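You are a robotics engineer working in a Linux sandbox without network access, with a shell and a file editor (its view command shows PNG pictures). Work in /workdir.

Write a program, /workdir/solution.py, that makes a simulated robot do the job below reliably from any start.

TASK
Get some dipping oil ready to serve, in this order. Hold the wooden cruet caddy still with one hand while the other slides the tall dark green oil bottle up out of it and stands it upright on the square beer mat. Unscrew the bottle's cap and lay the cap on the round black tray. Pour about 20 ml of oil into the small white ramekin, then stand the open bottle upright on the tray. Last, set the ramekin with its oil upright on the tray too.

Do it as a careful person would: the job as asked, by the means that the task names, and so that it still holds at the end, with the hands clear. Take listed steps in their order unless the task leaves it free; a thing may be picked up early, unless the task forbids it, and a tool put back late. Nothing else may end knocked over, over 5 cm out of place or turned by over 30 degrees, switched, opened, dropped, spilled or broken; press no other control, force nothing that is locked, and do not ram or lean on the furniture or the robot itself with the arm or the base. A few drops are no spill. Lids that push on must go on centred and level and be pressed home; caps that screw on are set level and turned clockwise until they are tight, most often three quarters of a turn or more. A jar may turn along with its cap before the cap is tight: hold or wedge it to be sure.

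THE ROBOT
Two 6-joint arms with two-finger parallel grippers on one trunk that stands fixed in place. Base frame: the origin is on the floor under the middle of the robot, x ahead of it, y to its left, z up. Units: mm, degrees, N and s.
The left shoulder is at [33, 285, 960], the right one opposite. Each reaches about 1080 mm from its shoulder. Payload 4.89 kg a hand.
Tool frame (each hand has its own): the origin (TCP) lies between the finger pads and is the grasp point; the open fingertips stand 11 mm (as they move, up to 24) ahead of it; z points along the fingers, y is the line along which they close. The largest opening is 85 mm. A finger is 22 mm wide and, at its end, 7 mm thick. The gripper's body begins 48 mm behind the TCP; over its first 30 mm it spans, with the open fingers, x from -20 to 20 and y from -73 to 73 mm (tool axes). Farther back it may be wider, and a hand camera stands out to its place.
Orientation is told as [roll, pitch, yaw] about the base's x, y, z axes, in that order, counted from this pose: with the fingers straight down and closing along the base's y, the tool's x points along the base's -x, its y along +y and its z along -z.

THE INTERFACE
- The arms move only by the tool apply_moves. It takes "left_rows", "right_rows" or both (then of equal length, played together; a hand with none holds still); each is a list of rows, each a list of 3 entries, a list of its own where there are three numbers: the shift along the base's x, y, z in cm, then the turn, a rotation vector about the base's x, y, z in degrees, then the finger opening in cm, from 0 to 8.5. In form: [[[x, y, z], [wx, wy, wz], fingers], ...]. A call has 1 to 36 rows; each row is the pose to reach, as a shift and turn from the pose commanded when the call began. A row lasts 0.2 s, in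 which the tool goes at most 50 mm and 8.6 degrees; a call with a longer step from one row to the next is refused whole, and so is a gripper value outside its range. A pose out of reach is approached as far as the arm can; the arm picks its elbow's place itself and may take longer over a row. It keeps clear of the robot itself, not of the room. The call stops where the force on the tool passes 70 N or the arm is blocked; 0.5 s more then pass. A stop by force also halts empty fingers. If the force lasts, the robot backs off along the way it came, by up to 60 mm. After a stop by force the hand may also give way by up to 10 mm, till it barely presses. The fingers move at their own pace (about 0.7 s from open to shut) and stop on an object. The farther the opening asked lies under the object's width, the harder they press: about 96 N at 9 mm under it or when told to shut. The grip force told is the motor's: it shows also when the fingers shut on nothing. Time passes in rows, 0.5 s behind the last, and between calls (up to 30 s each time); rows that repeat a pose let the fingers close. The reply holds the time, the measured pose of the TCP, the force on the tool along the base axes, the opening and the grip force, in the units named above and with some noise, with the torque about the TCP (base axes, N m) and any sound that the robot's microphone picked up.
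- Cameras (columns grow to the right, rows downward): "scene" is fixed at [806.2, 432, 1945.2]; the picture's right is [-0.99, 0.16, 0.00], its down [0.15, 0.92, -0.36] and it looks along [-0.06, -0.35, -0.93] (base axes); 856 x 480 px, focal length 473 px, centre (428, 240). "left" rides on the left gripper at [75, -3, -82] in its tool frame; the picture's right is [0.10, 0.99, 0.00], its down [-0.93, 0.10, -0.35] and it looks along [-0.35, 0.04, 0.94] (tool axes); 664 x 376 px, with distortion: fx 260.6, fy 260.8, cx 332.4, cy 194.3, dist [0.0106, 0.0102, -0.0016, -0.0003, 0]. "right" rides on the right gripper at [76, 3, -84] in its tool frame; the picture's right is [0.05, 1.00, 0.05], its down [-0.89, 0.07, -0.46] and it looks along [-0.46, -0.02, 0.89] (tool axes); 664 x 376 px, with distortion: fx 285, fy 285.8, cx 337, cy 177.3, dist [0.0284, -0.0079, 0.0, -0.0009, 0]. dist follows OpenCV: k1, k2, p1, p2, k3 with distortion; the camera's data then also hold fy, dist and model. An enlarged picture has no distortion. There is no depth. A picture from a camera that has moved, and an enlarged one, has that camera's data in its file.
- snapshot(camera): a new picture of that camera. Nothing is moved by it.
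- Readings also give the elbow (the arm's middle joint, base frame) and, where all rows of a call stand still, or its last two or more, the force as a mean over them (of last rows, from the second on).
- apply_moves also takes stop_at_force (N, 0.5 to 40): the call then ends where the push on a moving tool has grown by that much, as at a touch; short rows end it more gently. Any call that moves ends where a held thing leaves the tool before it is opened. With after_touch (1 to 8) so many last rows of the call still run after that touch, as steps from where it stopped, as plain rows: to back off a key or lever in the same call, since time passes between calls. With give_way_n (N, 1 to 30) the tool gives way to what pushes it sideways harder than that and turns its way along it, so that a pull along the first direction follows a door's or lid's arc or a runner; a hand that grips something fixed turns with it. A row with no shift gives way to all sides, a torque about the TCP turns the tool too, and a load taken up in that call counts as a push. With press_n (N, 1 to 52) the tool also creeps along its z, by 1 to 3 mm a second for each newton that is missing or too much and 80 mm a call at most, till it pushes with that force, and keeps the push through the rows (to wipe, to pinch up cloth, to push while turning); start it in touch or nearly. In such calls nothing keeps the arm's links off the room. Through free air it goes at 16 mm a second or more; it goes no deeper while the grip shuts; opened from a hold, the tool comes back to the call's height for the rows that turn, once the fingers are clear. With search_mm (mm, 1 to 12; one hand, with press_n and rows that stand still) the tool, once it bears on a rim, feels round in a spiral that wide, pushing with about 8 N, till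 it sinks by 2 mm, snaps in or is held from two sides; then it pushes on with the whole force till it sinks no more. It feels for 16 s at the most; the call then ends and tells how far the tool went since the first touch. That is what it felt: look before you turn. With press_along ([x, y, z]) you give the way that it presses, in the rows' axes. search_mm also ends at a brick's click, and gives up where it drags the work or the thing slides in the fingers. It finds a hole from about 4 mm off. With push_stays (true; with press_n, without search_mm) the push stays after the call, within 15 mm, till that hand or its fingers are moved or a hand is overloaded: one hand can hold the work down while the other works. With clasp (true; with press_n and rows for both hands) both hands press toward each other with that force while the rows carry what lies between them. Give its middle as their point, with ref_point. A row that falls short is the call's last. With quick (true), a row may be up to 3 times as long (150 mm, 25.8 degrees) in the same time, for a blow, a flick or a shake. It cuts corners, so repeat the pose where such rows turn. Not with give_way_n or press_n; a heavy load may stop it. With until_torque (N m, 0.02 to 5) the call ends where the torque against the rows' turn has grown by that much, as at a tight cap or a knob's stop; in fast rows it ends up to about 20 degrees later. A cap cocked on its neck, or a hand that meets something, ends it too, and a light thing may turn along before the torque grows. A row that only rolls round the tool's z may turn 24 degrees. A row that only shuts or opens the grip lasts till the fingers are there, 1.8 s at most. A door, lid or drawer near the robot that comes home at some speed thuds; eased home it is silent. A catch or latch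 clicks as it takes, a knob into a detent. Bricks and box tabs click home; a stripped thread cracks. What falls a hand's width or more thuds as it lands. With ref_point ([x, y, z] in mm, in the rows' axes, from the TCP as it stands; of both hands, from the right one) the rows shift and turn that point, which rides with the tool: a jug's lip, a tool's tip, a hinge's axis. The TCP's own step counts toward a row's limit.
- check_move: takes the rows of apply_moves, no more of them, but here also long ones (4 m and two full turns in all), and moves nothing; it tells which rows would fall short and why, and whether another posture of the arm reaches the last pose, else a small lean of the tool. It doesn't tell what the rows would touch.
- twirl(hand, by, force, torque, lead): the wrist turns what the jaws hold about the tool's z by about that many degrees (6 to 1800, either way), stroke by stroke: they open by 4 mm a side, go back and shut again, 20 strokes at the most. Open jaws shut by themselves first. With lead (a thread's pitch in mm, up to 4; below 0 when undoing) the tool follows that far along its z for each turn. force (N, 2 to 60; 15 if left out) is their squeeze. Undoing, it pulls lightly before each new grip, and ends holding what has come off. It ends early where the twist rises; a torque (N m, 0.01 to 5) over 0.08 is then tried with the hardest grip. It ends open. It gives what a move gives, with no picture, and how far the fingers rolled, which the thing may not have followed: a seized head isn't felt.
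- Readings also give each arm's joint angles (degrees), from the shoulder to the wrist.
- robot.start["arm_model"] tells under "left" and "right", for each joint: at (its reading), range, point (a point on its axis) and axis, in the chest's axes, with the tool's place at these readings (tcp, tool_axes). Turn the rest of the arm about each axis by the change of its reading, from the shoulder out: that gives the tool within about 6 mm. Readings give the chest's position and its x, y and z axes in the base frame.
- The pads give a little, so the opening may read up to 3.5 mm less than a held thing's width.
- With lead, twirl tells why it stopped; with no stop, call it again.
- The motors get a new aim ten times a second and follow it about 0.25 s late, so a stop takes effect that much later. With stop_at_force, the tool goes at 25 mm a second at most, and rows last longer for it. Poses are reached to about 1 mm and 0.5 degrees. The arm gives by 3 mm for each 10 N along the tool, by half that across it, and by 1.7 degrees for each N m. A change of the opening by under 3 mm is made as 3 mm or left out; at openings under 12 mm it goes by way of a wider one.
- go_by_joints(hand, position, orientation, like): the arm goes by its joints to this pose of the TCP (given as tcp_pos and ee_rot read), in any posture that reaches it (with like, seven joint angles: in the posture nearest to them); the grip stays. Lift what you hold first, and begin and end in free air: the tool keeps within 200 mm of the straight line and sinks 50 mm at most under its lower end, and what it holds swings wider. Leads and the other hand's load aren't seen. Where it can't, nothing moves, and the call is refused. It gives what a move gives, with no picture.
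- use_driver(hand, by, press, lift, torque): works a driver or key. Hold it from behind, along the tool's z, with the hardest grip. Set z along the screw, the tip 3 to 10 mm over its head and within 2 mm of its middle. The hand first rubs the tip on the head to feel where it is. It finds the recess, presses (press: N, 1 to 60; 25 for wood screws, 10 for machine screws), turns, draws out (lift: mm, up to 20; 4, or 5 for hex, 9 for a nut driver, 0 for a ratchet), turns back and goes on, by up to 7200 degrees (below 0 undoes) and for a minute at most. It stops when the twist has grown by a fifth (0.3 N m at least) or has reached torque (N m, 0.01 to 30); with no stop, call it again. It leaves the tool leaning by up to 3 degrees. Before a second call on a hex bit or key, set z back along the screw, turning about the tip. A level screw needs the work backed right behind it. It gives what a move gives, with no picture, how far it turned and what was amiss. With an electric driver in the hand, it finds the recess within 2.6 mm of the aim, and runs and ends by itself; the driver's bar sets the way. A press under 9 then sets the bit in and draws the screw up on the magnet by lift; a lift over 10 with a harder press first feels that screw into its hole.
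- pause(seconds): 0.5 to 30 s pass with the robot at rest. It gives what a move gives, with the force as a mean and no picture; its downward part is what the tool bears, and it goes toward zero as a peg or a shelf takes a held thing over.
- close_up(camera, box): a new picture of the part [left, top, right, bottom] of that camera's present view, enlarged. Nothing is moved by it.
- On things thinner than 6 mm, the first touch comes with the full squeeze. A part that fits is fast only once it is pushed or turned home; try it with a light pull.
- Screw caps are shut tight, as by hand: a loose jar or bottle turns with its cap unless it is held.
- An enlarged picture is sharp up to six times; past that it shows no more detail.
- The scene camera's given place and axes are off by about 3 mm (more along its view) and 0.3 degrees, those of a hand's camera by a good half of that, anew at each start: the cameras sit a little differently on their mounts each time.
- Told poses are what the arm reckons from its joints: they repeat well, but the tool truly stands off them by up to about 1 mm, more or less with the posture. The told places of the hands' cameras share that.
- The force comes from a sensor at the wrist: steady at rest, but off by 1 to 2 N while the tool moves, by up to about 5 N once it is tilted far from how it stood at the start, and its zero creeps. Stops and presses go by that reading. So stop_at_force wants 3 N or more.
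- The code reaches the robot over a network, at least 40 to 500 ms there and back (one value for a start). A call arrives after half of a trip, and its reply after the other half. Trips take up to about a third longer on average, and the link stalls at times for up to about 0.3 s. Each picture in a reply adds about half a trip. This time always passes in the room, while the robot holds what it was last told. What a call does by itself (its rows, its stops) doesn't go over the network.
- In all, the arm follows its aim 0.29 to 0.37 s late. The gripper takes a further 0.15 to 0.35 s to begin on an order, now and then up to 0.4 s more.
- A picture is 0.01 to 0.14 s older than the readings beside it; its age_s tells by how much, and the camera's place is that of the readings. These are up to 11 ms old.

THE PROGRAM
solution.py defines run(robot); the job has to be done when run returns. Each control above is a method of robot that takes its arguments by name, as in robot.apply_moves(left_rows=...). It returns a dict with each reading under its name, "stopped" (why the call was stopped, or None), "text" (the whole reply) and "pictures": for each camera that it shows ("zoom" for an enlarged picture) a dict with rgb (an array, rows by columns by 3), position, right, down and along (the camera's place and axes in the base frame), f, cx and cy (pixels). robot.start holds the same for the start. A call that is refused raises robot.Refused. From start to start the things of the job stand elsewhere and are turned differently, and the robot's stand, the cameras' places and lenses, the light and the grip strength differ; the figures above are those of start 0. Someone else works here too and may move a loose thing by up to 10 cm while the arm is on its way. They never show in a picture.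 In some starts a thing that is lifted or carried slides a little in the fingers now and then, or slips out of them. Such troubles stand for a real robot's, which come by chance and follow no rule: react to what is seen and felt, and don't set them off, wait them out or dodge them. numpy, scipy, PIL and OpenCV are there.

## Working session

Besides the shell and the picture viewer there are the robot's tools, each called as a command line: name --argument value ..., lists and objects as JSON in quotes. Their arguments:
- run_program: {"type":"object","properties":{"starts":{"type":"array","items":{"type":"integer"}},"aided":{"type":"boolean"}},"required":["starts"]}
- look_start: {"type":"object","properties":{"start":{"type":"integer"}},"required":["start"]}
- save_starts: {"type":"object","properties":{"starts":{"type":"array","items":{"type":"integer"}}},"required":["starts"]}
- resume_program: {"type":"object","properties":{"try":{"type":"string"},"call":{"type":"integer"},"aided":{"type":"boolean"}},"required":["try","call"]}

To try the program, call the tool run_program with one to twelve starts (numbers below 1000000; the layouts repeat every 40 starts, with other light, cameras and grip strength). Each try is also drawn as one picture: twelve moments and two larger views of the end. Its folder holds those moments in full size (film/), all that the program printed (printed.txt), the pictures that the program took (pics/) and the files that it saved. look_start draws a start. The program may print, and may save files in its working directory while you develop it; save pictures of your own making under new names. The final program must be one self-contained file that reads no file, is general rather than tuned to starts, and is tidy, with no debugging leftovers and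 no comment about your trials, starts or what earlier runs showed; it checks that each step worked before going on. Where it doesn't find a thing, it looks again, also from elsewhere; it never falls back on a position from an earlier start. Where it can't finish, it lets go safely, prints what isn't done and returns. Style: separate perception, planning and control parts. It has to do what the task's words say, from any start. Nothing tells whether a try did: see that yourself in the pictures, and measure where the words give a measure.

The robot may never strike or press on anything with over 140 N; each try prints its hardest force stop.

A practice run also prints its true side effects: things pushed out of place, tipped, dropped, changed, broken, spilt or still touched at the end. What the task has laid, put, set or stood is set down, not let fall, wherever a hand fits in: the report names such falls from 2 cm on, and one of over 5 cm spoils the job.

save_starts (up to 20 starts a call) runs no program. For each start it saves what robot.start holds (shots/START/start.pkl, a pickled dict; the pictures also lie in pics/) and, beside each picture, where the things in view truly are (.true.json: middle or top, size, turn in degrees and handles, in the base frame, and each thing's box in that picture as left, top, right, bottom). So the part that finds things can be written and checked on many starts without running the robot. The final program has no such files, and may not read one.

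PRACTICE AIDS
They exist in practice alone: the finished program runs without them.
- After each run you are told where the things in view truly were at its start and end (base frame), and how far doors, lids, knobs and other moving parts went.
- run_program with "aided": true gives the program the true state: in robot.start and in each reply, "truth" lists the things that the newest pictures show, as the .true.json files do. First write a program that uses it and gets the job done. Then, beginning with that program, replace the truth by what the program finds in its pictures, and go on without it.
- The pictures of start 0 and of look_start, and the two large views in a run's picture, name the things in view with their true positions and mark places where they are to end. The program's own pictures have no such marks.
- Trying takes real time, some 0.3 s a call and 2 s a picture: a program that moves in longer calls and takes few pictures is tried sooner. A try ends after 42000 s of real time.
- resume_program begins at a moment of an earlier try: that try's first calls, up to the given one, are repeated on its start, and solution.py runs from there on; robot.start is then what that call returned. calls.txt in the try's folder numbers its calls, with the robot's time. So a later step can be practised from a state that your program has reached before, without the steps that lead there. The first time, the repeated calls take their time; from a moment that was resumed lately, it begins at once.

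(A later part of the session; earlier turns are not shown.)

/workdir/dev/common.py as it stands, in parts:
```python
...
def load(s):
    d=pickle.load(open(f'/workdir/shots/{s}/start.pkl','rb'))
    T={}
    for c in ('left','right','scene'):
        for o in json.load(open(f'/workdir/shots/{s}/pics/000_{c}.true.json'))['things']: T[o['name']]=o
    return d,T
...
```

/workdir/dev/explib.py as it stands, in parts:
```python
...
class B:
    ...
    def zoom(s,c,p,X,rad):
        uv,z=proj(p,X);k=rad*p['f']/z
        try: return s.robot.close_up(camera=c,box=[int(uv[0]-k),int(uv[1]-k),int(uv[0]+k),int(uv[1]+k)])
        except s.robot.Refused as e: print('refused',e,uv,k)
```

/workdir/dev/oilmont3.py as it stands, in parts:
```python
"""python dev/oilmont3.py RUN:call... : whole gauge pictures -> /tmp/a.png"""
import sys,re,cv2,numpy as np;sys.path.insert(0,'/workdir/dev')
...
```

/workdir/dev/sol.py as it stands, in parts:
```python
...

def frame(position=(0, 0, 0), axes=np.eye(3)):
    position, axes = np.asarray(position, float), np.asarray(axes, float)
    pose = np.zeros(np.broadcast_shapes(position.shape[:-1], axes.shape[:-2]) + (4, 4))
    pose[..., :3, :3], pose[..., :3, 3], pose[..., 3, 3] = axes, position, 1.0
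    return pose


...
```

run_program --starts '[260,261,262,263,264,265]'

```text
start 260: the program ran to its end; ended at 629 s after 492 calls; force stops 0; side effects: none; picture: runs/039_start260/film.png
truly, at the start (base frame, mm): cruet caddy middle [945.0, 128.0, 942.0], turned 123.0 degrees; tall oil bottle middle [965.0, 97.0, 914.0], turned 45.0 degrees; beer mat middle [918.0, -184.0, 751.0], turned -90.0 degrees; round tray middle [818.0, 529.0, 761.0], turned 91.0 degrees; ramekin middle [599.0, -169.0, 773.0], turned -87.0 degrees
truly, at the end (base frame, mm): cruet caddy middle [945.0, 127.0, 942.0], turned 123.0 degrees; tall oil bottle middle [851.0, 422.0, 910.0], turned 48.0 degrees; beer mat middle [918.0, -184.0, 751.0], turned -90.0 degrees; round tray middle [818.0, 529.0, 761.0], turned 91.0 degrees; ramekin middle [727.0, 506.0, 777.0], turned -61.0 degrees
truly, parts that move: menu right panel turns from 172 (shut) to 0 (open) degrees: 43 at the start, 43 to 43 on the way, 43 at the end; menu left panel turns from 172 (shut) to 0 (open) degrees: 41 at the start, 41 to 41 on the way, 41 at the end
Trying to unscrew the cap: the bottle has slid so far that it has to be gripped anew
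Trying to lay the cap on the tray: the cap slipped out of the left hand
Trying to pour the oil: the right hand finds no clear way
Trying to stand the bottle on the tray: the bottle has slid so far that it has to be gripped anew
Done, with about 19 ml of oil in the ramekin.

start 261: the program ran to its end; ended at 521 s after 310 calls; force stops 0; side effects: none; picture: runs/039_start261/film.png
truly, at the start (base frame, mm): cruet caddy middle [838.0, 121.0, 929.0], turned -92.0 degrees; tall oil bottle middle [851.0, 164.0, 901.0], turned -142.0 degrees; beer mat middle [984.0, -249.0, 738.0], turned 114.0 degrees; round tray middle [806.0, 460.0, 749.0], turned 151.0 degrees; ramekin middle [802.0, -178.0, 760.0], turned 33.0 degrees; lid middle [851.0, 164.0, 1050.0], turned -142.0 degrees
truly, at the end (base frame, mm): cruet caddy middle [838.0, 122.0, 929.0], turned -93.0 degrees; tall oil bottle middle [703.0, 400.0, 897.0], turned 177.0 degrees; beer mat middle [984.0, -249.0, 738.0], turned 114.0 degrees; round tray middle [806.0, 460.0, 749.0], turned 151.0 degrees; ramekin middle [848.0, 440.0, 764.0], turned -6.0 degrees
truly, parts that move: menu right panel turns from 172 (shut) to 0 (open) degrees: 43 at the start, 43 to 43 on the way, 43 at the end; menu left panel turns from 172 (shut) to 0 (open) degrees: 41 at the start, 41 to 41 on the way, 41 at the end
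Done, with about 19 ml of oil in the ramekin.

start 262: the program ran to its end; ended at 623 s after 351 calls; force stops 0; side effects: none; picture: runs/039_start262/film.png
truly, at the start (base frame, mm): cruet caddy middle [926.0, 371.0, 938.0], turned 38.0 degrees; tall oil bottle middle [901.0, 344.0, 909.0], turned 2.0 degrees; beer mat middle [842.0, 132.0, 746.0], turned -76.0 degrees; round tray middle [666.0, 760.0, 758.0], turned -16.0 degrees; ramekin middle [647.0, 305.0, 768.0], turned 104.0 degrees
truly, at the end (base frame, mm): cruet caddy middle [922.0, 373.0, 938.0], turned 40.0 degrees; tall oil bottle middle [777.0, 740.0, 906.0], turned 118.0 degrees; beer mat middle [842.0, 132.0, 746.0], turned -76.0 degrees; round tray middle [666.0, 760.0, 758.0], turned -16.0 degrees; ramekin middle [629.0, 720.0, 772.0], turned -99.0 degrees
truly, parts that move: menu left panel turns from 172 (shut) to 0 (open) degrees: 41 at the start, 41 to 41 on the way, 41 at the end; menu right panel turns from 172 (shut) to 0 (open) degrees: 43 at the start, 43 to 43 on the way, 43 at the end
Done, with about 22 ml of oil in the ramekin.

start 263: the program ran to its end; ended at 455 s after 321 calls; force stops 0; side effects: none; picture: runs/039_start263/film.png
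truly, at the start (base frame, mm): cruet caddy middle [937.0, 66.0, 940.0], turned -97.0 degrees; tall oil bottle middle [951.0, 101.0, 912.0], turned -38.0 degrees; beer mat middle [866.0, -208.0, 748.0], turned 25.0 degrees; round tray middle [765.0, 375.0, 758.0], turned 90.0 degrees; ramekin middle [698.0, 111.0, 770.0], turned -170.0 degrees
truly, at the end (base frame, mm): cruet caddy middle [937.0, 67.0, 940.0], turned -98.0 degrees; tall oil bottle middle [668.0, 321.0, 907.0], turned -48.0 degrees; beer mat middle [866.0, -208.0, 748.0], turned 25.0 degrees; round tray middle [765.0, 375.0, 758.0], turned 90.0 degrees; ramekin middle [809.0, 353.0, 774.0], turned 66.0 degrees
truly, parts that move: menu left panel turns from 172 (shut) to 0 (open) degrees: 41 at the start, 41 to 41 on the way, 41 at the end; menu right panel turns from 172 (shut) to 0 (open) degrees: 43 at the start, 43 to 43 on the way, 43 at the end
Trying to pour the oil: the bottle has slid in the fingers, or the ramekin has been moved
Done, with about 20 ml of oil in the ramekin.

start 264: the program ran to its end; ended at 773 s after 437 calls; force stops 0; side effects: none; picture: runs/039_start264/film.png
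truly, at the start (base frame, mm): cruet caddy middle [889.0, 116.0, 939.0], turned -45.0 degrees; tall oil bottle middle [854.0, 132.0, 911.0], turned 105.0 degrees; beer mat middle [773.0, 353.0, 748.0], turned 34.0 degrees; round tray middle [1053.0, -225.0, 758.0], turned 36.0 degrees; ramekin middle [958.0, 338.0, 770.0], turned 9.0 degrees; menu left panel middle [644.0, 47.0, 902.0], turned to 41.0 degrees (shut 172.0, open 0.0); folding drinks menu middle [726.0, -15.0, 902.0], turned -17.0 degrees; lid middle [854.0, 132.0, 1060.0], turned 105.0 degrees; table number block middle [582.0, -107.0, 772.0], turned -75.0 degrees
truly, at the end (base frame, mm): cruet caddy middle [880.0, 120.0, 939.0], turned -45.0 degrees; tall oil bottle middle [961.0, -170.0, 907.0], turned 179.0 degrees; beer mat middle [773.0, 353.0, 748.0], turned 34.0 degrees; round tray middle [1053.0, -225.0, 758.0], turned 36.0 degrees; ramekin middle [1022.0, -301.0, 774.0], turned -91.0 degrees
truly, parts that move: menu left panel turns from 172 (shut) to 0 (open) degrees: 41 at the start, 41 to 41 on the way, 41 at the end; menu right panel turns from 172 (shut) to 0 (open) degrees: 43 at the start, 43 to 43 on the way, 43 at the end
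Done, with about 21 ml of oil in the ramekin.

start 265: the program ran to its end; ended at 495 s after 312 calls; force stops 0; side effects: none; picture: runs/039_start265/film.png
truly, at the start (base frame, mm): cruet caddy middle [1026.0, -34.0, 933.0], turned -26.0 degrees; tall oil bottle middle [993.0, -22.0, 905.0], turned 152.0 degrees; beer mat middle [945.0, -404.0, 741.0], turned 21.0 degrees; round tray middle [881.0, 295.0, 752.0], turned 91.0 degrees; ramekin middle [863.0, -191.0, 763.0], turned -89.0 degrees
truly, at the end (base frame, mm): cruet caddy middle [1028.0, -32.0, 933.0], turned -26.0 degrees; tall oil bottle middle [773.0, 275.0, 901.0], turned -175.0 degrees; beer mat middle [945.0, -404.0, 741.0], turned 21.0 degrees; round tray middle [881.0, 295.0, 752.0], turned 91.0 degrees; ramekin middle [924.0, 316.0, 767.0], turned -79.0 degrees
truly, parts that move: menu right panel turns from 172 (shut) to 0 (open) degrees: 43 at the start, 43 to 43 on the way, 43 at the end; menu left panel turns from 172 (shut) to 0 (open) degrees: 41 at the start, 41 to 41 on the way, 41 at the end
Done, with about 19 ml of oil in the ramekin.
```

```bash
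cd /workdir; ls runs/039_start260/film | tr '\n' ' '; cat > dev/ends.py <<'E'
"""python dev/ends.py RUN... : end views and the last scene close-up -> /tmp/a.png"""
import sys,cv2,glob,json,numpy as np
ims=[]
for d in sys.argv[1:]:
    a=cv2.resize(cv2.imread(d+'/film.png')[620:980,:640],(590,332));eye=json.load(open(d+'/pics/000_scene.json'))['position']
    f=[f for f in sorted(glob.glob(d+'/pics/*zoom.json')) if np.allclose(json.load(open(f))['position'],eye,atol=1)][-1]
    b=np.uint8(255*(cv2.resize(cv2.imread(f[:-4]+'png'),(400,332))/255)**.65)
    im=np.hstack([a,b]);cv2.putText(im,d[-3:],(3,22),0,.8,(255,255,255),2);ims.append(im)
if len(ims)%2: ims.append(0*ims[0])
cv2.imwrite('/tmp/a.png',np.vstack([np.hstack(ims[i:i+2]) for i in range(0,len(ims),2)]))
E
python dev/ends.py runs/039_start*
```

```text
00_0s.png 01_15s.png 02_50s.png 03_87s.png 04_114s.png 05_145s.png 06_201s.png 07_240s.png 08_301s.png 09_416s.png 10_522s.png 11_629s.png 
```

View /tmp/a.png

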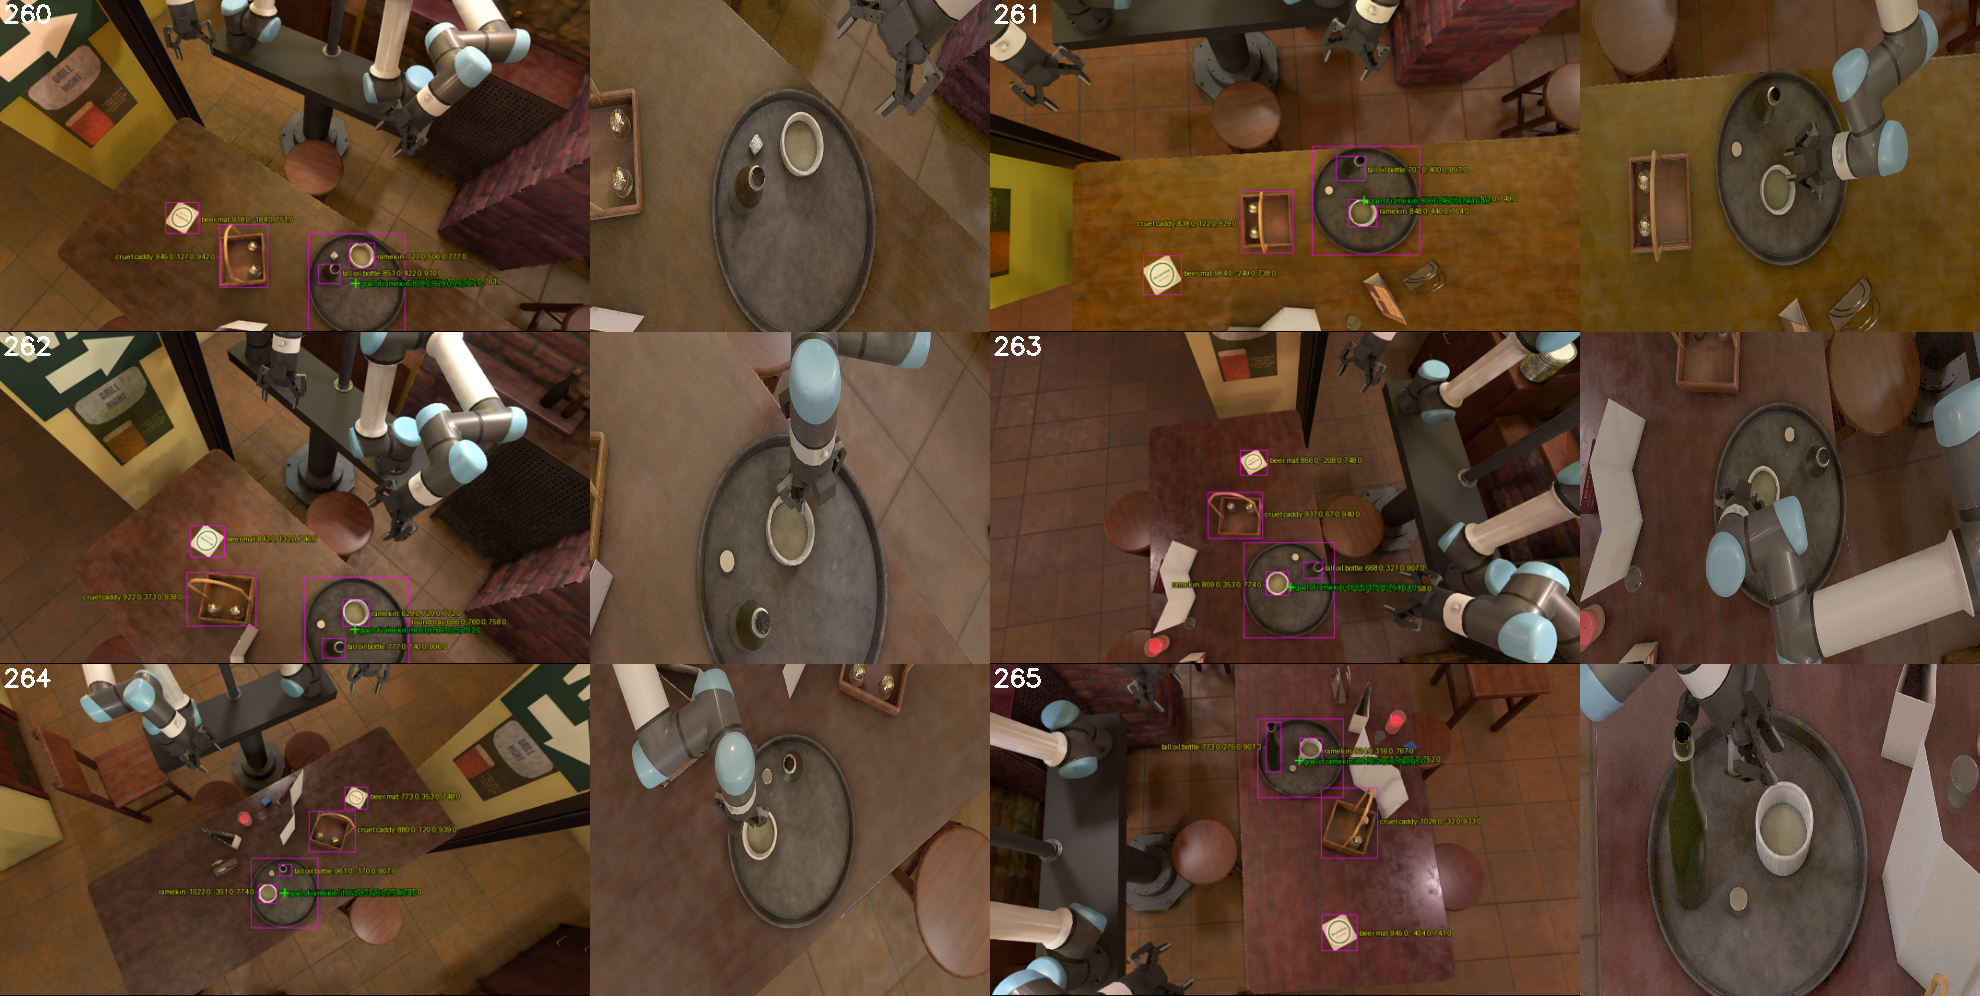

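run_program --starts '[266,267,269,271,249,276]'

```text
start 266: the program ran to its end; ended at 501 s after 313 calls; force stops 0; side effects: none; picture: runs/040_start266/film.png
truly, at the start (base frame, mm): cruet caddy middle [959.0, 86.0, 946.0], turned 113.0 degrees; tall oil bottle middle [988.0, 52.0, 918.0], turned -7.0 degrees; beer mat middle [933.0, -133.0, 754.0], turned -90.0 degrees; round tray middle [811.0, 323.0, 766.0], turned 99.0 degrees; ramekin middle [720.0, -77.0, 776.0], turned 103.0 degrees
truly, at the end (base frame, mm): cruet caddy middle [958.0, 85.0, 946.0], turned 113.0 degrees; tall oil bottle middle [712.0, 306.0, 914.0], turned -12.0 degrees; beer mat middle [933.0, -133.0, 754.0], turned -90.0 degrees; round tray middle [811.0, 323.0, 766.0], turned 99.0 degrees; ramekin middle [821.0, 363.0, 780.0], turned 89.0 degrees
truly, parts that move: menu right panel turns from 172 (shut) to 0 (open) degrees: 43 at the start, 43 to 43 on the way, 43 at the end; menu left panel turns from 172 (shut) to 0 (open) degrees: 41 at the start, 41 to 41 on the way, 41 at the end
Done, with about 18 ml of oil in the ramekin.

start 267: the program ran to its end; ended at 444 s after 317 calls; force stops 0; side effects: none; picture: runs/040_start267/film.png
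truly, at the start (base frame, mm): cruet caddy middle [853.0, 12.0, 948.0], turned 176.0 degrees; tall oil bottle middle [898.0, 13.0, 919.0], turned 9.0 degrees; beer mat middle [846.0, -244.0, 756.0], turned -164.0 degrees; round tray middle [769.0, 506.0, 767.0], turned -174.0 degrees; ramekin middle [673.0, -249.0, 778.0], turned -137.0 degrees
truly, at the end (base frame, mm): cruet caddy middle [854.0, 12.0, 948.0], turned 177.0 degrees; tall oil bottle middle [692.0, 413.0, 915.0], turned 30.0 degrees; beer mat middle [846.0, -244.0, 756.0], turned -164.0 degrees; round tray middle [769.0, 506.0, 767.0], turned -174.0 degrees; ramekin middle [811.0, 477.0, 782.0], turned 168.0 degrees
truly, parts that move: menu left panel turns from 172 (shut) to 0 (open) degrees: 41 at the start, 41 to 41 on the way, 41 at the end; menu right panel turns from 172 (shut) to 0 (open) degrees: 43 at the start, 43 to 43 on the way, 43 at the end
Done, with about 21 ml of oil in the ramekin.

start 269: the program ran to its end; ended at 618 s after 306 calls; force stops 0; side effects: none; picture: runs/040_start269/film.png
truly, at the start (base frame, mm): cruet caddy middle [878.0, 387.0, 938.0], turned 108.0 degrees; tall oil bottle middle [895.0, 353.0, 910.0], turned 138.0 degrees; beer mat middle [913.0, -28.0, 746.0], turned 120.0 degrees; round tray middle [711.0, 775.0, 757.0], turned 77.0 degrees; ramekin middle [645.0, 131.0, 769.0], turned -142.0 degrees
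truly, at the end (base frame, mm): cruet caddy middle [877.0, 388.0, 938.0], turned 107.0 degrees; tall oil bottle middle [789.0, 725.0, 906.0], turned 124.0 degrees; beer mat middle [913.0, -28.0, 746.0], turned 120.0 degrees; round tray middle [711.0, 775.0, 757.0], turned 77.0 degrees; ramekin middle [644.0, 735.0, 772.0], turned -82.0 degrees
truly, parts that move: menu right panel turns from 172 (shut) to 0 (open) degrees: 43 at the start, 43 to 43 on the way, 43 at the end; menu left panel turns from 172 (shut) to 0 (open) degrees: 41 at the start, 41 to 41 on the way, 41 at the end
Done, with about 21 ml of oil in the ramekin.

start 271: the program ran to its end; ended at 475 s after 321 calls; force stops 0; side effects: none; picture: runs/040_start271/film.png
truly, at the start (base frame, mm): cruet caddy middle [1005.0, 151.0, 944.0], turned 89.0 degrees; tall oil bottle middle [989.0, 113.0, 915.0], turned -148.0 degrees; beer mat middle [859.0, -135.0, 752.0], turned -63.0 degrees; round tray middle [848.0, 536.0, 763.0], turned 157.0 degrees; ramekin middle [752.0, 118.0, 774.0], turned 94.0 degrees
truly, at the end (base frame, mm): cruet caddy middle [1004.0, 151.0, 944.0], turned 89.0 degrees; tall oil bottle middle [884.0, 427.0, 911.0], turned -138.0 degrees; beer mat middle [859.0, -135.0, 752.0], turned -63.0 degrees; round tray middle [848.0, 536.0, 763.0], turned 157.0 degrees; ramekin middle [758.0, 514.0, 778.0], turned 121.0 degrees
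truly, parts that move: menu right panel turns from 172 (shut) to 0 (open) degrees: 43 at the start, 43 to 43 on the way, 43 at the end; menu left panel turns from 172 (shut) to 0 (open) degrees: 41 at the start, 41 to 41 on the way, 41 at the end
Done, with about 20 ml of oil in the ramekin.

start 249: the program ran to its end; ended at 645 s after 454 calls; force stops 0; side effects: none; picture: runs/040_start249/film.png
truly, at the start (base frame, mm): cruet caddy middle [846.0, 193.0, 940.0], turned 35.0 degrees; tall oil bottle middle [815.0, 160.0, 911.0], turned 119.0 degrees; beer mat middle [674.0, 312.0, 748.0], turned -174.0 degrees; round tray middle [961.0, -175.0, 759.0], turned 3.0 degrees; ramekin middle [1118.0, 301.0, 770.0], turned 22.0 degrees; menu left panel middle [576.0, 87.0, 893.0], turned to 41.0 degrees (shut 172.0, open 0.0); folding drinks menu middle [629.0, 6.0, 893.0], turned -36.0 degrees
truly, at the end (base frame, mm): cruet caddy middle [846.0, 193.0, 940.0], turned 34.0 degrees; tall oil bottle middle [961.0, -76.0, 907.0], turned 75.0 degrees; beer mat middle [674.0, 312.0, 748.0], turned -174.0 degrees; round tray middle [961.0, -175.0, 759.0], turned 3.0 degrees; ramekin middle [998.0, -196.0, 774.0], turned -118.0 degrees; menu right panel middle [680.0, -75.0, 893.0], turned to 43.0 degrees (shut 172.0, open 0.0); folding drinks menu middle [629.0, 6.0, 893.0], turned -36.0 degrees
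truly, parts that move: menu left panel turns from 172 (shut) to 0 (open) degrees: 41 at the start, 41 to 41 on the way, 41 at the end; menu right panel turns from 172 (shut) to 0 (open) degrees: 43 at the start, 43 to 43 on the way, 43 at the end
Trying to unscrew the cap: the bottle has slid so far that it has to be gripped anew
Trying to stand the bottle on the tray: the bottle has slid so far that it has to be gripped anew
Done, with about 18 ml of oil in the ramekin.

start 276: the program ran to its end; ended at 723 s after 409 calls; force stops 0; side effects: none; picture: runs/040_start276/film.png
truly, at the start (base frame, mm): cruet caddy middle [901.0, 187.0, 942.0], turned -99.0 degrees; tall oil bottle middle [899.0, 226.0, 913.0], turned 33.0 degrees; beer mat middle [1053.0, 49.0, 750.0], turned -8.0 degrees; round tray middle [764.0, 597.0, 762.0], turned -98.0 degrees; ramekin middle [626.0, 74.0, 772.0], turned 60.0 degrees
truly, at the end (base frame, mm): cruet caddy middle [905.0, 192.0, 942.0], turned -98.0 degrees; tall oil bottle middle [841.0, 511.0, 910.0], turned 125.0 degrees; beer mat middle [1053.0, 49.0, 750.0], turned -8.0 degrees; round tray middle [764.0, 597.0, 762.0], turned -98.0 degrees; ramekin middle [734.0, 560.0, 776.0], turned 133.0 degrees
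truly, parts that move: menu left panel turns from 172 (shut) to 0 (open) degrees: 41 at the start, 41 to 41 on the way, 41 at the end; menu right panel turns from 172 (shut) to 0 (open) degrees: 43 at the start, 43 to 43 on the way, 43 at the end
Done, with about 20 ml of oil in the ramekin.
```

```bash
cd /workdir && cmp solution.py keep/final_v2.py && echo same && ls runs | tail -15 && python dev/ends.py runs/040_start*
```

```text
same
038_start256
038_start28
038_start44
039_start260
039_start261
039_start262
039_start263
039_start264
039_start265
040_start249
040_start266
040_start267
040_start269
040_start271
040_start276
```

View /tmp/a.png

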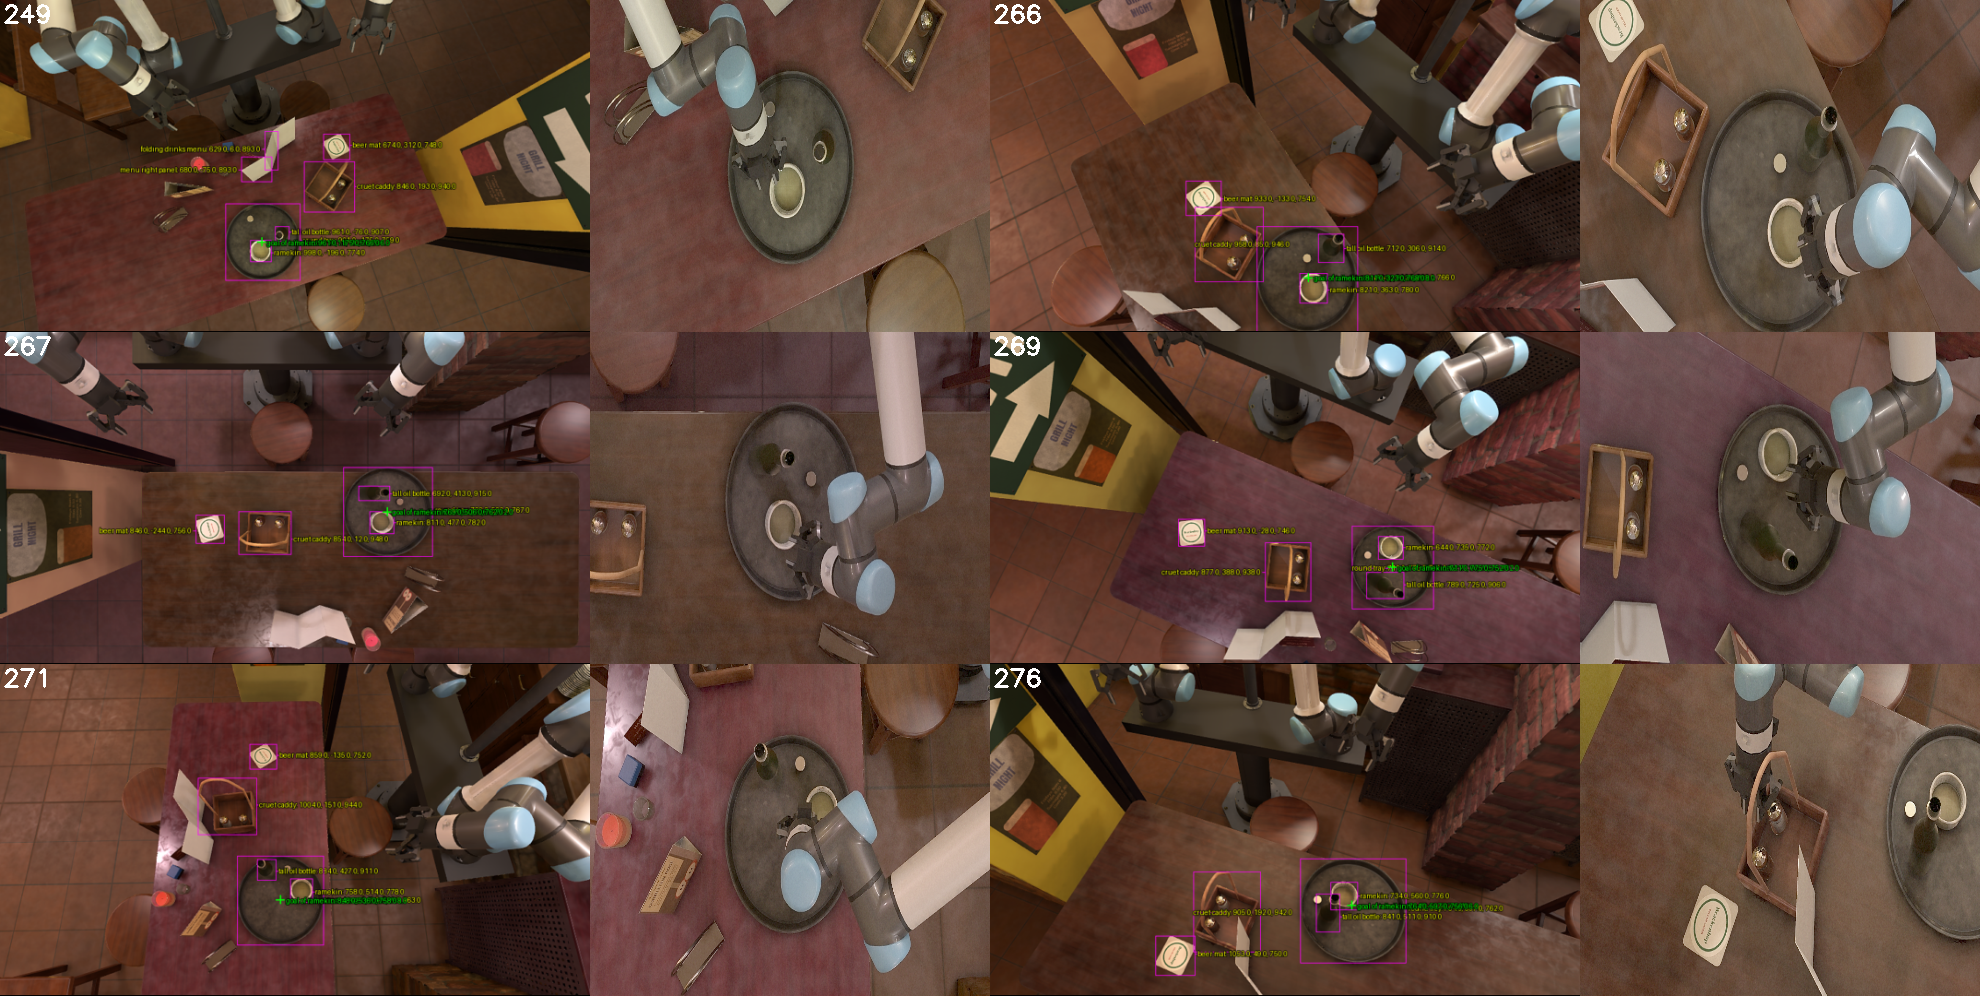

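run_program --starts '[280,281,282,283,284,285]'

```text
start 280: the program ran to its end; ended at 446 s after 319 calls; force stops 0; side effects: none; picture: runs/041_start280/film.png
truly, at the start (base frame, mm): cruet caddy middle [969.0, 29.0, 933.0], turned 118.0 degrees; tall oil bottle middle [993.0, -4.0, 905.0], turned -82.0 degrees; beer mat middle [1000.0, -141.0, 741.0], turned 72.0 degrees; round tray middle [817.0, 254.0, 752.0], turned 73.0 degrees; ramekin middle [757.0, -32.0, 764.0], turned -16.0 degrees
truly, at the end (base frame, mm): cruet caddy middle [969.0, 30.0, 933.0], turned 118.0 degrees; tall oil bottle middle [815.0, 144.0, 901.0], turned -111.0 degrees; beer mat middle [1000.0, -141.0, 741.0], turned 72.0 degrees; round tray middle [817.0, 254.0, 752.0], turned 73.0 degrees; ramekin middle [854.0, 274.0, 767.0], turned -63.0 degrees
truly, parts that move: menu right panel turns from 172 (shut) to 0 (open) degrees: 43 at the start, 43 to 43 on the way, 43 at the end; menu left panel turns from 172 (shut) to 0 (open) degrees: 41 at the start, 41 to 41 on the way, 41 at the end
Done, with about 20 ml of oil in the ramekin.

start 281: the program ran to its end; ended at 449 s after 308 calls; force stops 0; side effects: none; picture: runs/041_start281/film.png
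truly, at the start (base frame, mm): cruet caddy middle [1033.0, -6.0, 945.0], turned 76.0 degrees; tall oil bottle middle [1022.0, -34.0, 917.0], turned 64.0 degrees; beer mat middle [889.0, -210.0, 753.0], turned -170.0 degrees; round tray middle [807.0, 302.0, 765.0], turned 107.0 degrees; ramekin middle [726.0, -242.0, 775.0], turned 74.0 degrees
truly, at the end (base frame, mm): cruet caddy middle [1032.0, -8.0, 945.0], turned 77.0 degrees; tall oil bottle middle [702.0, 244.0, 913.0], turned -1.0 degrees; beer mat middle [889.0, -210.0, 753.0], turned -170.0 degrees; round tray middle [807.0, 302.0, 765.0], turned 107.0 degrees; ramekin middle [816.0, 251.0, 780.0], turned 27.0 degrees
truly, parts that move: menu left panel turns from 172 (shut) to 0 (open) degrees: 41 at the start, 41 to 41 on the way, 41 at the end; menu right panel turns from 172 (shut) to 0 (open) degrees: 43 at the start, 43 to 43 on the way, 43 at the end
Done, with about 23 ml of oil in the ramekin.

start 282: the program ran to its end; ended at 646 s after 386 calls; force stops 0; side effects: none; picture: runs/041_start282/film.png
truly, at the start (base frame, mm): cruet caddy middle [943.0, 56.0, 928.0], turned 110.0 degrees; tall oil bottle middle [949.0, 12.0, 900.0], turned -59.0 degrees; beer mat middle [954.0, -306.0, 737.0], turned 167.0 degrees; round tray middle [808.0, 413.0, 748.0], turned -85.0 degrees; ramekin middle [698.0, -228.0, 759.0], turned -99.0 degrees
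truly, at the end (base frame, mm): cruet caddy middle [942.0, 54.0, 928.0], turned 110.0 degrees; tall oil bottle middle [719.0, 361.0, 896.0], turned 66.0 degrees; beer mat middle [954.0, -306.0, 737.0], turned 167.0 degrees; round tray middle [808.0, 413.0, 748.0], turned -85.0 degrees; ramekin middle [841.0, 424.0, 763.0], turned -171.0 degrees
truly, parts that move: menu left panel turns from 172 (shut) to 0 (open) degrees: 41 at the start, 41 to 41 on the way, 41 at the end; menu right panel turns from 172 (shut) to 0 (open) degrees: 43 at the start, 43 to 43 on the way, 43 at the end
Trying to pour the oil: the bottle has slid so far that it has to be gripped anew
Done, with about 20 ml of oil in the ramekin.

start 283: the program ran to its end; ended at 513 s after 320 calls; force stops 0; side effects: none; picture: runs/041_start283/film.png
truly, at the start (base frame, mm): cruet caddy middle [949.0, 21.0, 937.0], turned -85.0 degrees; tall oil bottle middle [955.0, 63.0, 908.0], turned 170.0 degrees; beer mat middle [913.0, -195.0, 745.0], turned 9.0 degrees; round tray middle [745.0, 470.0, 756.0], turned -162.0 degrees; ramekin middle [754.0, 35.0, 767.0], turned 90.0 degrees
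truly, at the end (base frame, mm): cruet caddy middle [949.0, 21.0, 937.0], turned -85.0 degrees; tall oil bottle middle [657.0, 417.0, 905.0], turned -105.0 degrees; beer mat middle [913.0, -195.0, 745.0], turned 9.0 degrees; round tray middle [745.0, 470.0, 756.0], turned -162.0 degrees; ramekin middle [781.0, 483.0, 771.0], turned -3.0 degrees
truly, parts that move: menu left panel turns from 172 (shut) to 0 (open) degrees: 41 at the start, 41 to 41 on the way, 41 at the end; menu right panel turns from 172 (shut) to 0 (open) degrees: 43 at the start, 43 to 43 on the way, 43 at the end
Done, with about 20 ml of oil in the ramekin.

start 284: the program ran to its end; ended at 454 s after 316 calls; force stops 0; side effects: none; picture: runs/041_start284/film.png
truly, at the start (base frame, mm): cruet caddy middle [956.0, 185.0, 933.0], turned 124.0 degrees; tall oil bottle middle [970.0, 151.0, 905.0], turned 136.0 degrees; beer mat middle [1002.0, 27.0, 741.0], turned -166.0 degrees; round tray middle [807.0, 426.0, 751.0], turned 94.0 degrees; ramekin middle [812.0, -128.0, 763.0], turned -105.0 degrees
truly, at the end (base frame, mm): cruet caddy middle [947.0, 184.0, 933.0], turned 122.0 degrees; tall oil bottle middle [713.0, 375.0, 900.0], turned 117.0 degrees; beer mat middle [1002.0, 27.0, 741.0], turned -166.0 degrees; round tray middle [807.0, 426.0, 751.0], turned 94.0 degrees; ramekin middle [840.0, 443.0, 767.0], turned -118.0 degrees
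truly, parts that move: menu left panel turns from 172 (shut) to 0 (open) degrees: 41 at the start, 41 to 41 on the way, 41 at the end; menu right panel turns from 172 (shut) to 0 (open) degrees: 43 at the start, 43 to 43 on the way, 43 at the end
Done, with about 19 ml of oil in the ramekin.

start 285: the program ran to its end; ended at 444 s after 266 calls; force stops 0; side effects: none; picture: runs/041_start285/film.png
truly, at the start (base frame, mm): cruet caddy middle [1021.0, -64.0, 934.0], turned -19.0 degrees; tall oil bottle middle [987.0, -38.0, 906.0], turned -106.0 degrees; beer mat middle [858.0, -209.0, 742.0], turned -34.0 degrees; round tray middle [799.0, 355.0, 753.0], turned 123.0 degrees; ramekin middle [857.0, -369.0, 765.0], turned 55.0 degrees
truly, at the end (base frame, mm): cruet caddy middle [1026.0, -63.0, 934.0], turned -17.0 degrees; tall oil bottle middle [860.0, -208.0, 900.0], turned -105.0 degrees; beer mat middle [858.0, -209.0, 742.0], turned -34.0 degrees; round tray middle [806.0, 353.0, 753.0], turned 123.0 degrees; ramekin middle [857.0, -369.0, 765.0], turned 55.0 degrees
truly, parts that move: menu right panel turns from 172 (shut) to 0 (open) degrees: 43 at the start, 43 to 43 on the way, 43 at the end; menu left panel turns from 172 (shut) to 0 (open) degrees: 41 at the start, 41 to 41 on the way, 41 at the end
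Trying to lay the cap on the tray: the cap slipped out of the left hand
Trying to lay the cap on the tray: the left hand missed the cap
Trying to lay the cap on the tray: the left hand missed the cap
Trying to lay the cap on the tray: the left hand missed the cap
Trying to lay the cap on the tray: the left hand missed the cap
Trying to lay the cap on the tray: the left hand missed the cap
Not done: lay the cap on the tray; pour the oil; stand the bottle on the tray; set the ramekin on the tray; leave the bottle standing on the tray
```

View /workdir/runs/041_start285/film.png

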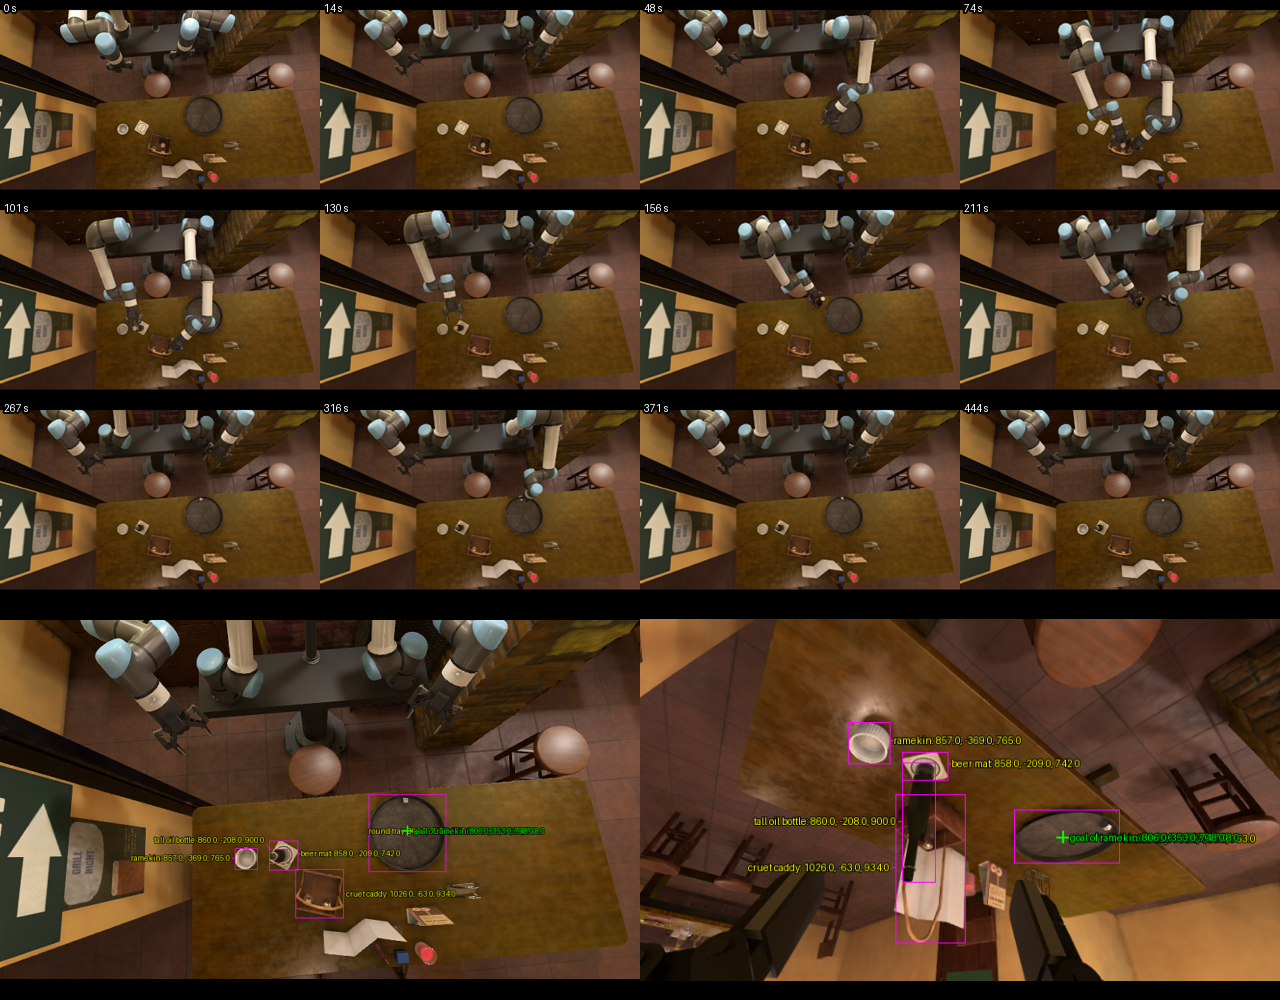

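```bash
cd /workdir && cat runs/041_start285/printed.txt && ls runs/041_start285 runs/041_start285/pics | head -120 && wc -l parts/*.py
```

```text
Trying to lay the cap on the tray: the cap slipped out of the left hand
Trying to lay the cap on the tray: the left hand missed the cap
Trying to lay the cap on the tray: the left hand missed the cap
Trying to lay the cap on the tray: the left hand missed the cap
Trying to lay the cap on the tray: the left hand missed the cap
Trying to lay the cap on the tray: the left hand missed the cap
Not done: lay the cap on the tray; pour the oil; stand the bottle on the tray; set the ramekin on the tray; leave the bottle standing on the tray
runs/041_start285:
calls.txt
film
film.png
pics
printed.txt
solution.py

runs/041_start285/pics:
000_left.json
000_left.png
000_right.json
000_right.png
000_scene.json
000_scene.png
001_scene.json
001_scene.png
005_scene.json
005_scene.png
006_left.json
006_left.png
007_right.json
007_right.png
008_zoom.json
008_zoom.png
009_zoom.json
009_zoom.png
010_zoom.json
010_zoom.png
011_zoom.json
011_zoom.png
013_zoom.json
013_zoom.png
014_zoom.json
014_zoom.png
015_zoom.json
015_zoom.png
016_zoom.json
016_zoom.png
017_zoom.json
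017_zoom.png
018_zoom.json
018_zoom.png
020_zoom.json
020_zoom.png
021_zoom.json
021_zoom.png
022_zoom.json
022_zoom.png
024_zoom.json
024_zoom.png
027_zoom.json
027_zoom.png
028_left.json
028_left.png
030_zoom.json
030_zoom.png
032_zoom.json
032_zoom.png
037_right.json
037_right.png
040_right.json
040_right.png
045_left.json
045_left.png
046_right.json
046_right.png
049_zoom.json
049_zoom.png
051_right.json
051_right.png
054_right.json
054_right.png
056_right.json
056_right.png
059_right.json
059_right.png
060_zoom.json
060_zoom.png
062_right.json
062_right.png
063_zoom.json
063_zoom.png
073_right.json
073_right.png
074_left.json
074_left.png
075_zoom.json
075_zoom.png
076_zoom.json
076_zoom.png
082_zoom.json
082_zoom.png
083_right.json
083_right.png
086_zoom.json
086_zoom.png
087_right.json
087_right.png
092_zoom.json
092_zoom.png
093_right.json
093_right.png
096_zoom.json
096_zoom.png
097_right.json
097_right.png
099_zoom.json
099_zoom.png
100_right.json
100_right.png
103_zoom.json
103_zoom.png
104_right.json
104_right.png
106_zoom.json
106_zoom.png
113_zoom.json
113_zoom.png
114_right.json
   181 parts/00_base.py
   232 parts/05_model.py
   399 parts/10_see.py
    52 parts/12_clutter.py
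   279 parts/14_eyes.py
   669 parts/20_plan.py
   141 parts/30_control.py
   440 parts/40_job.py
  2393 total
```

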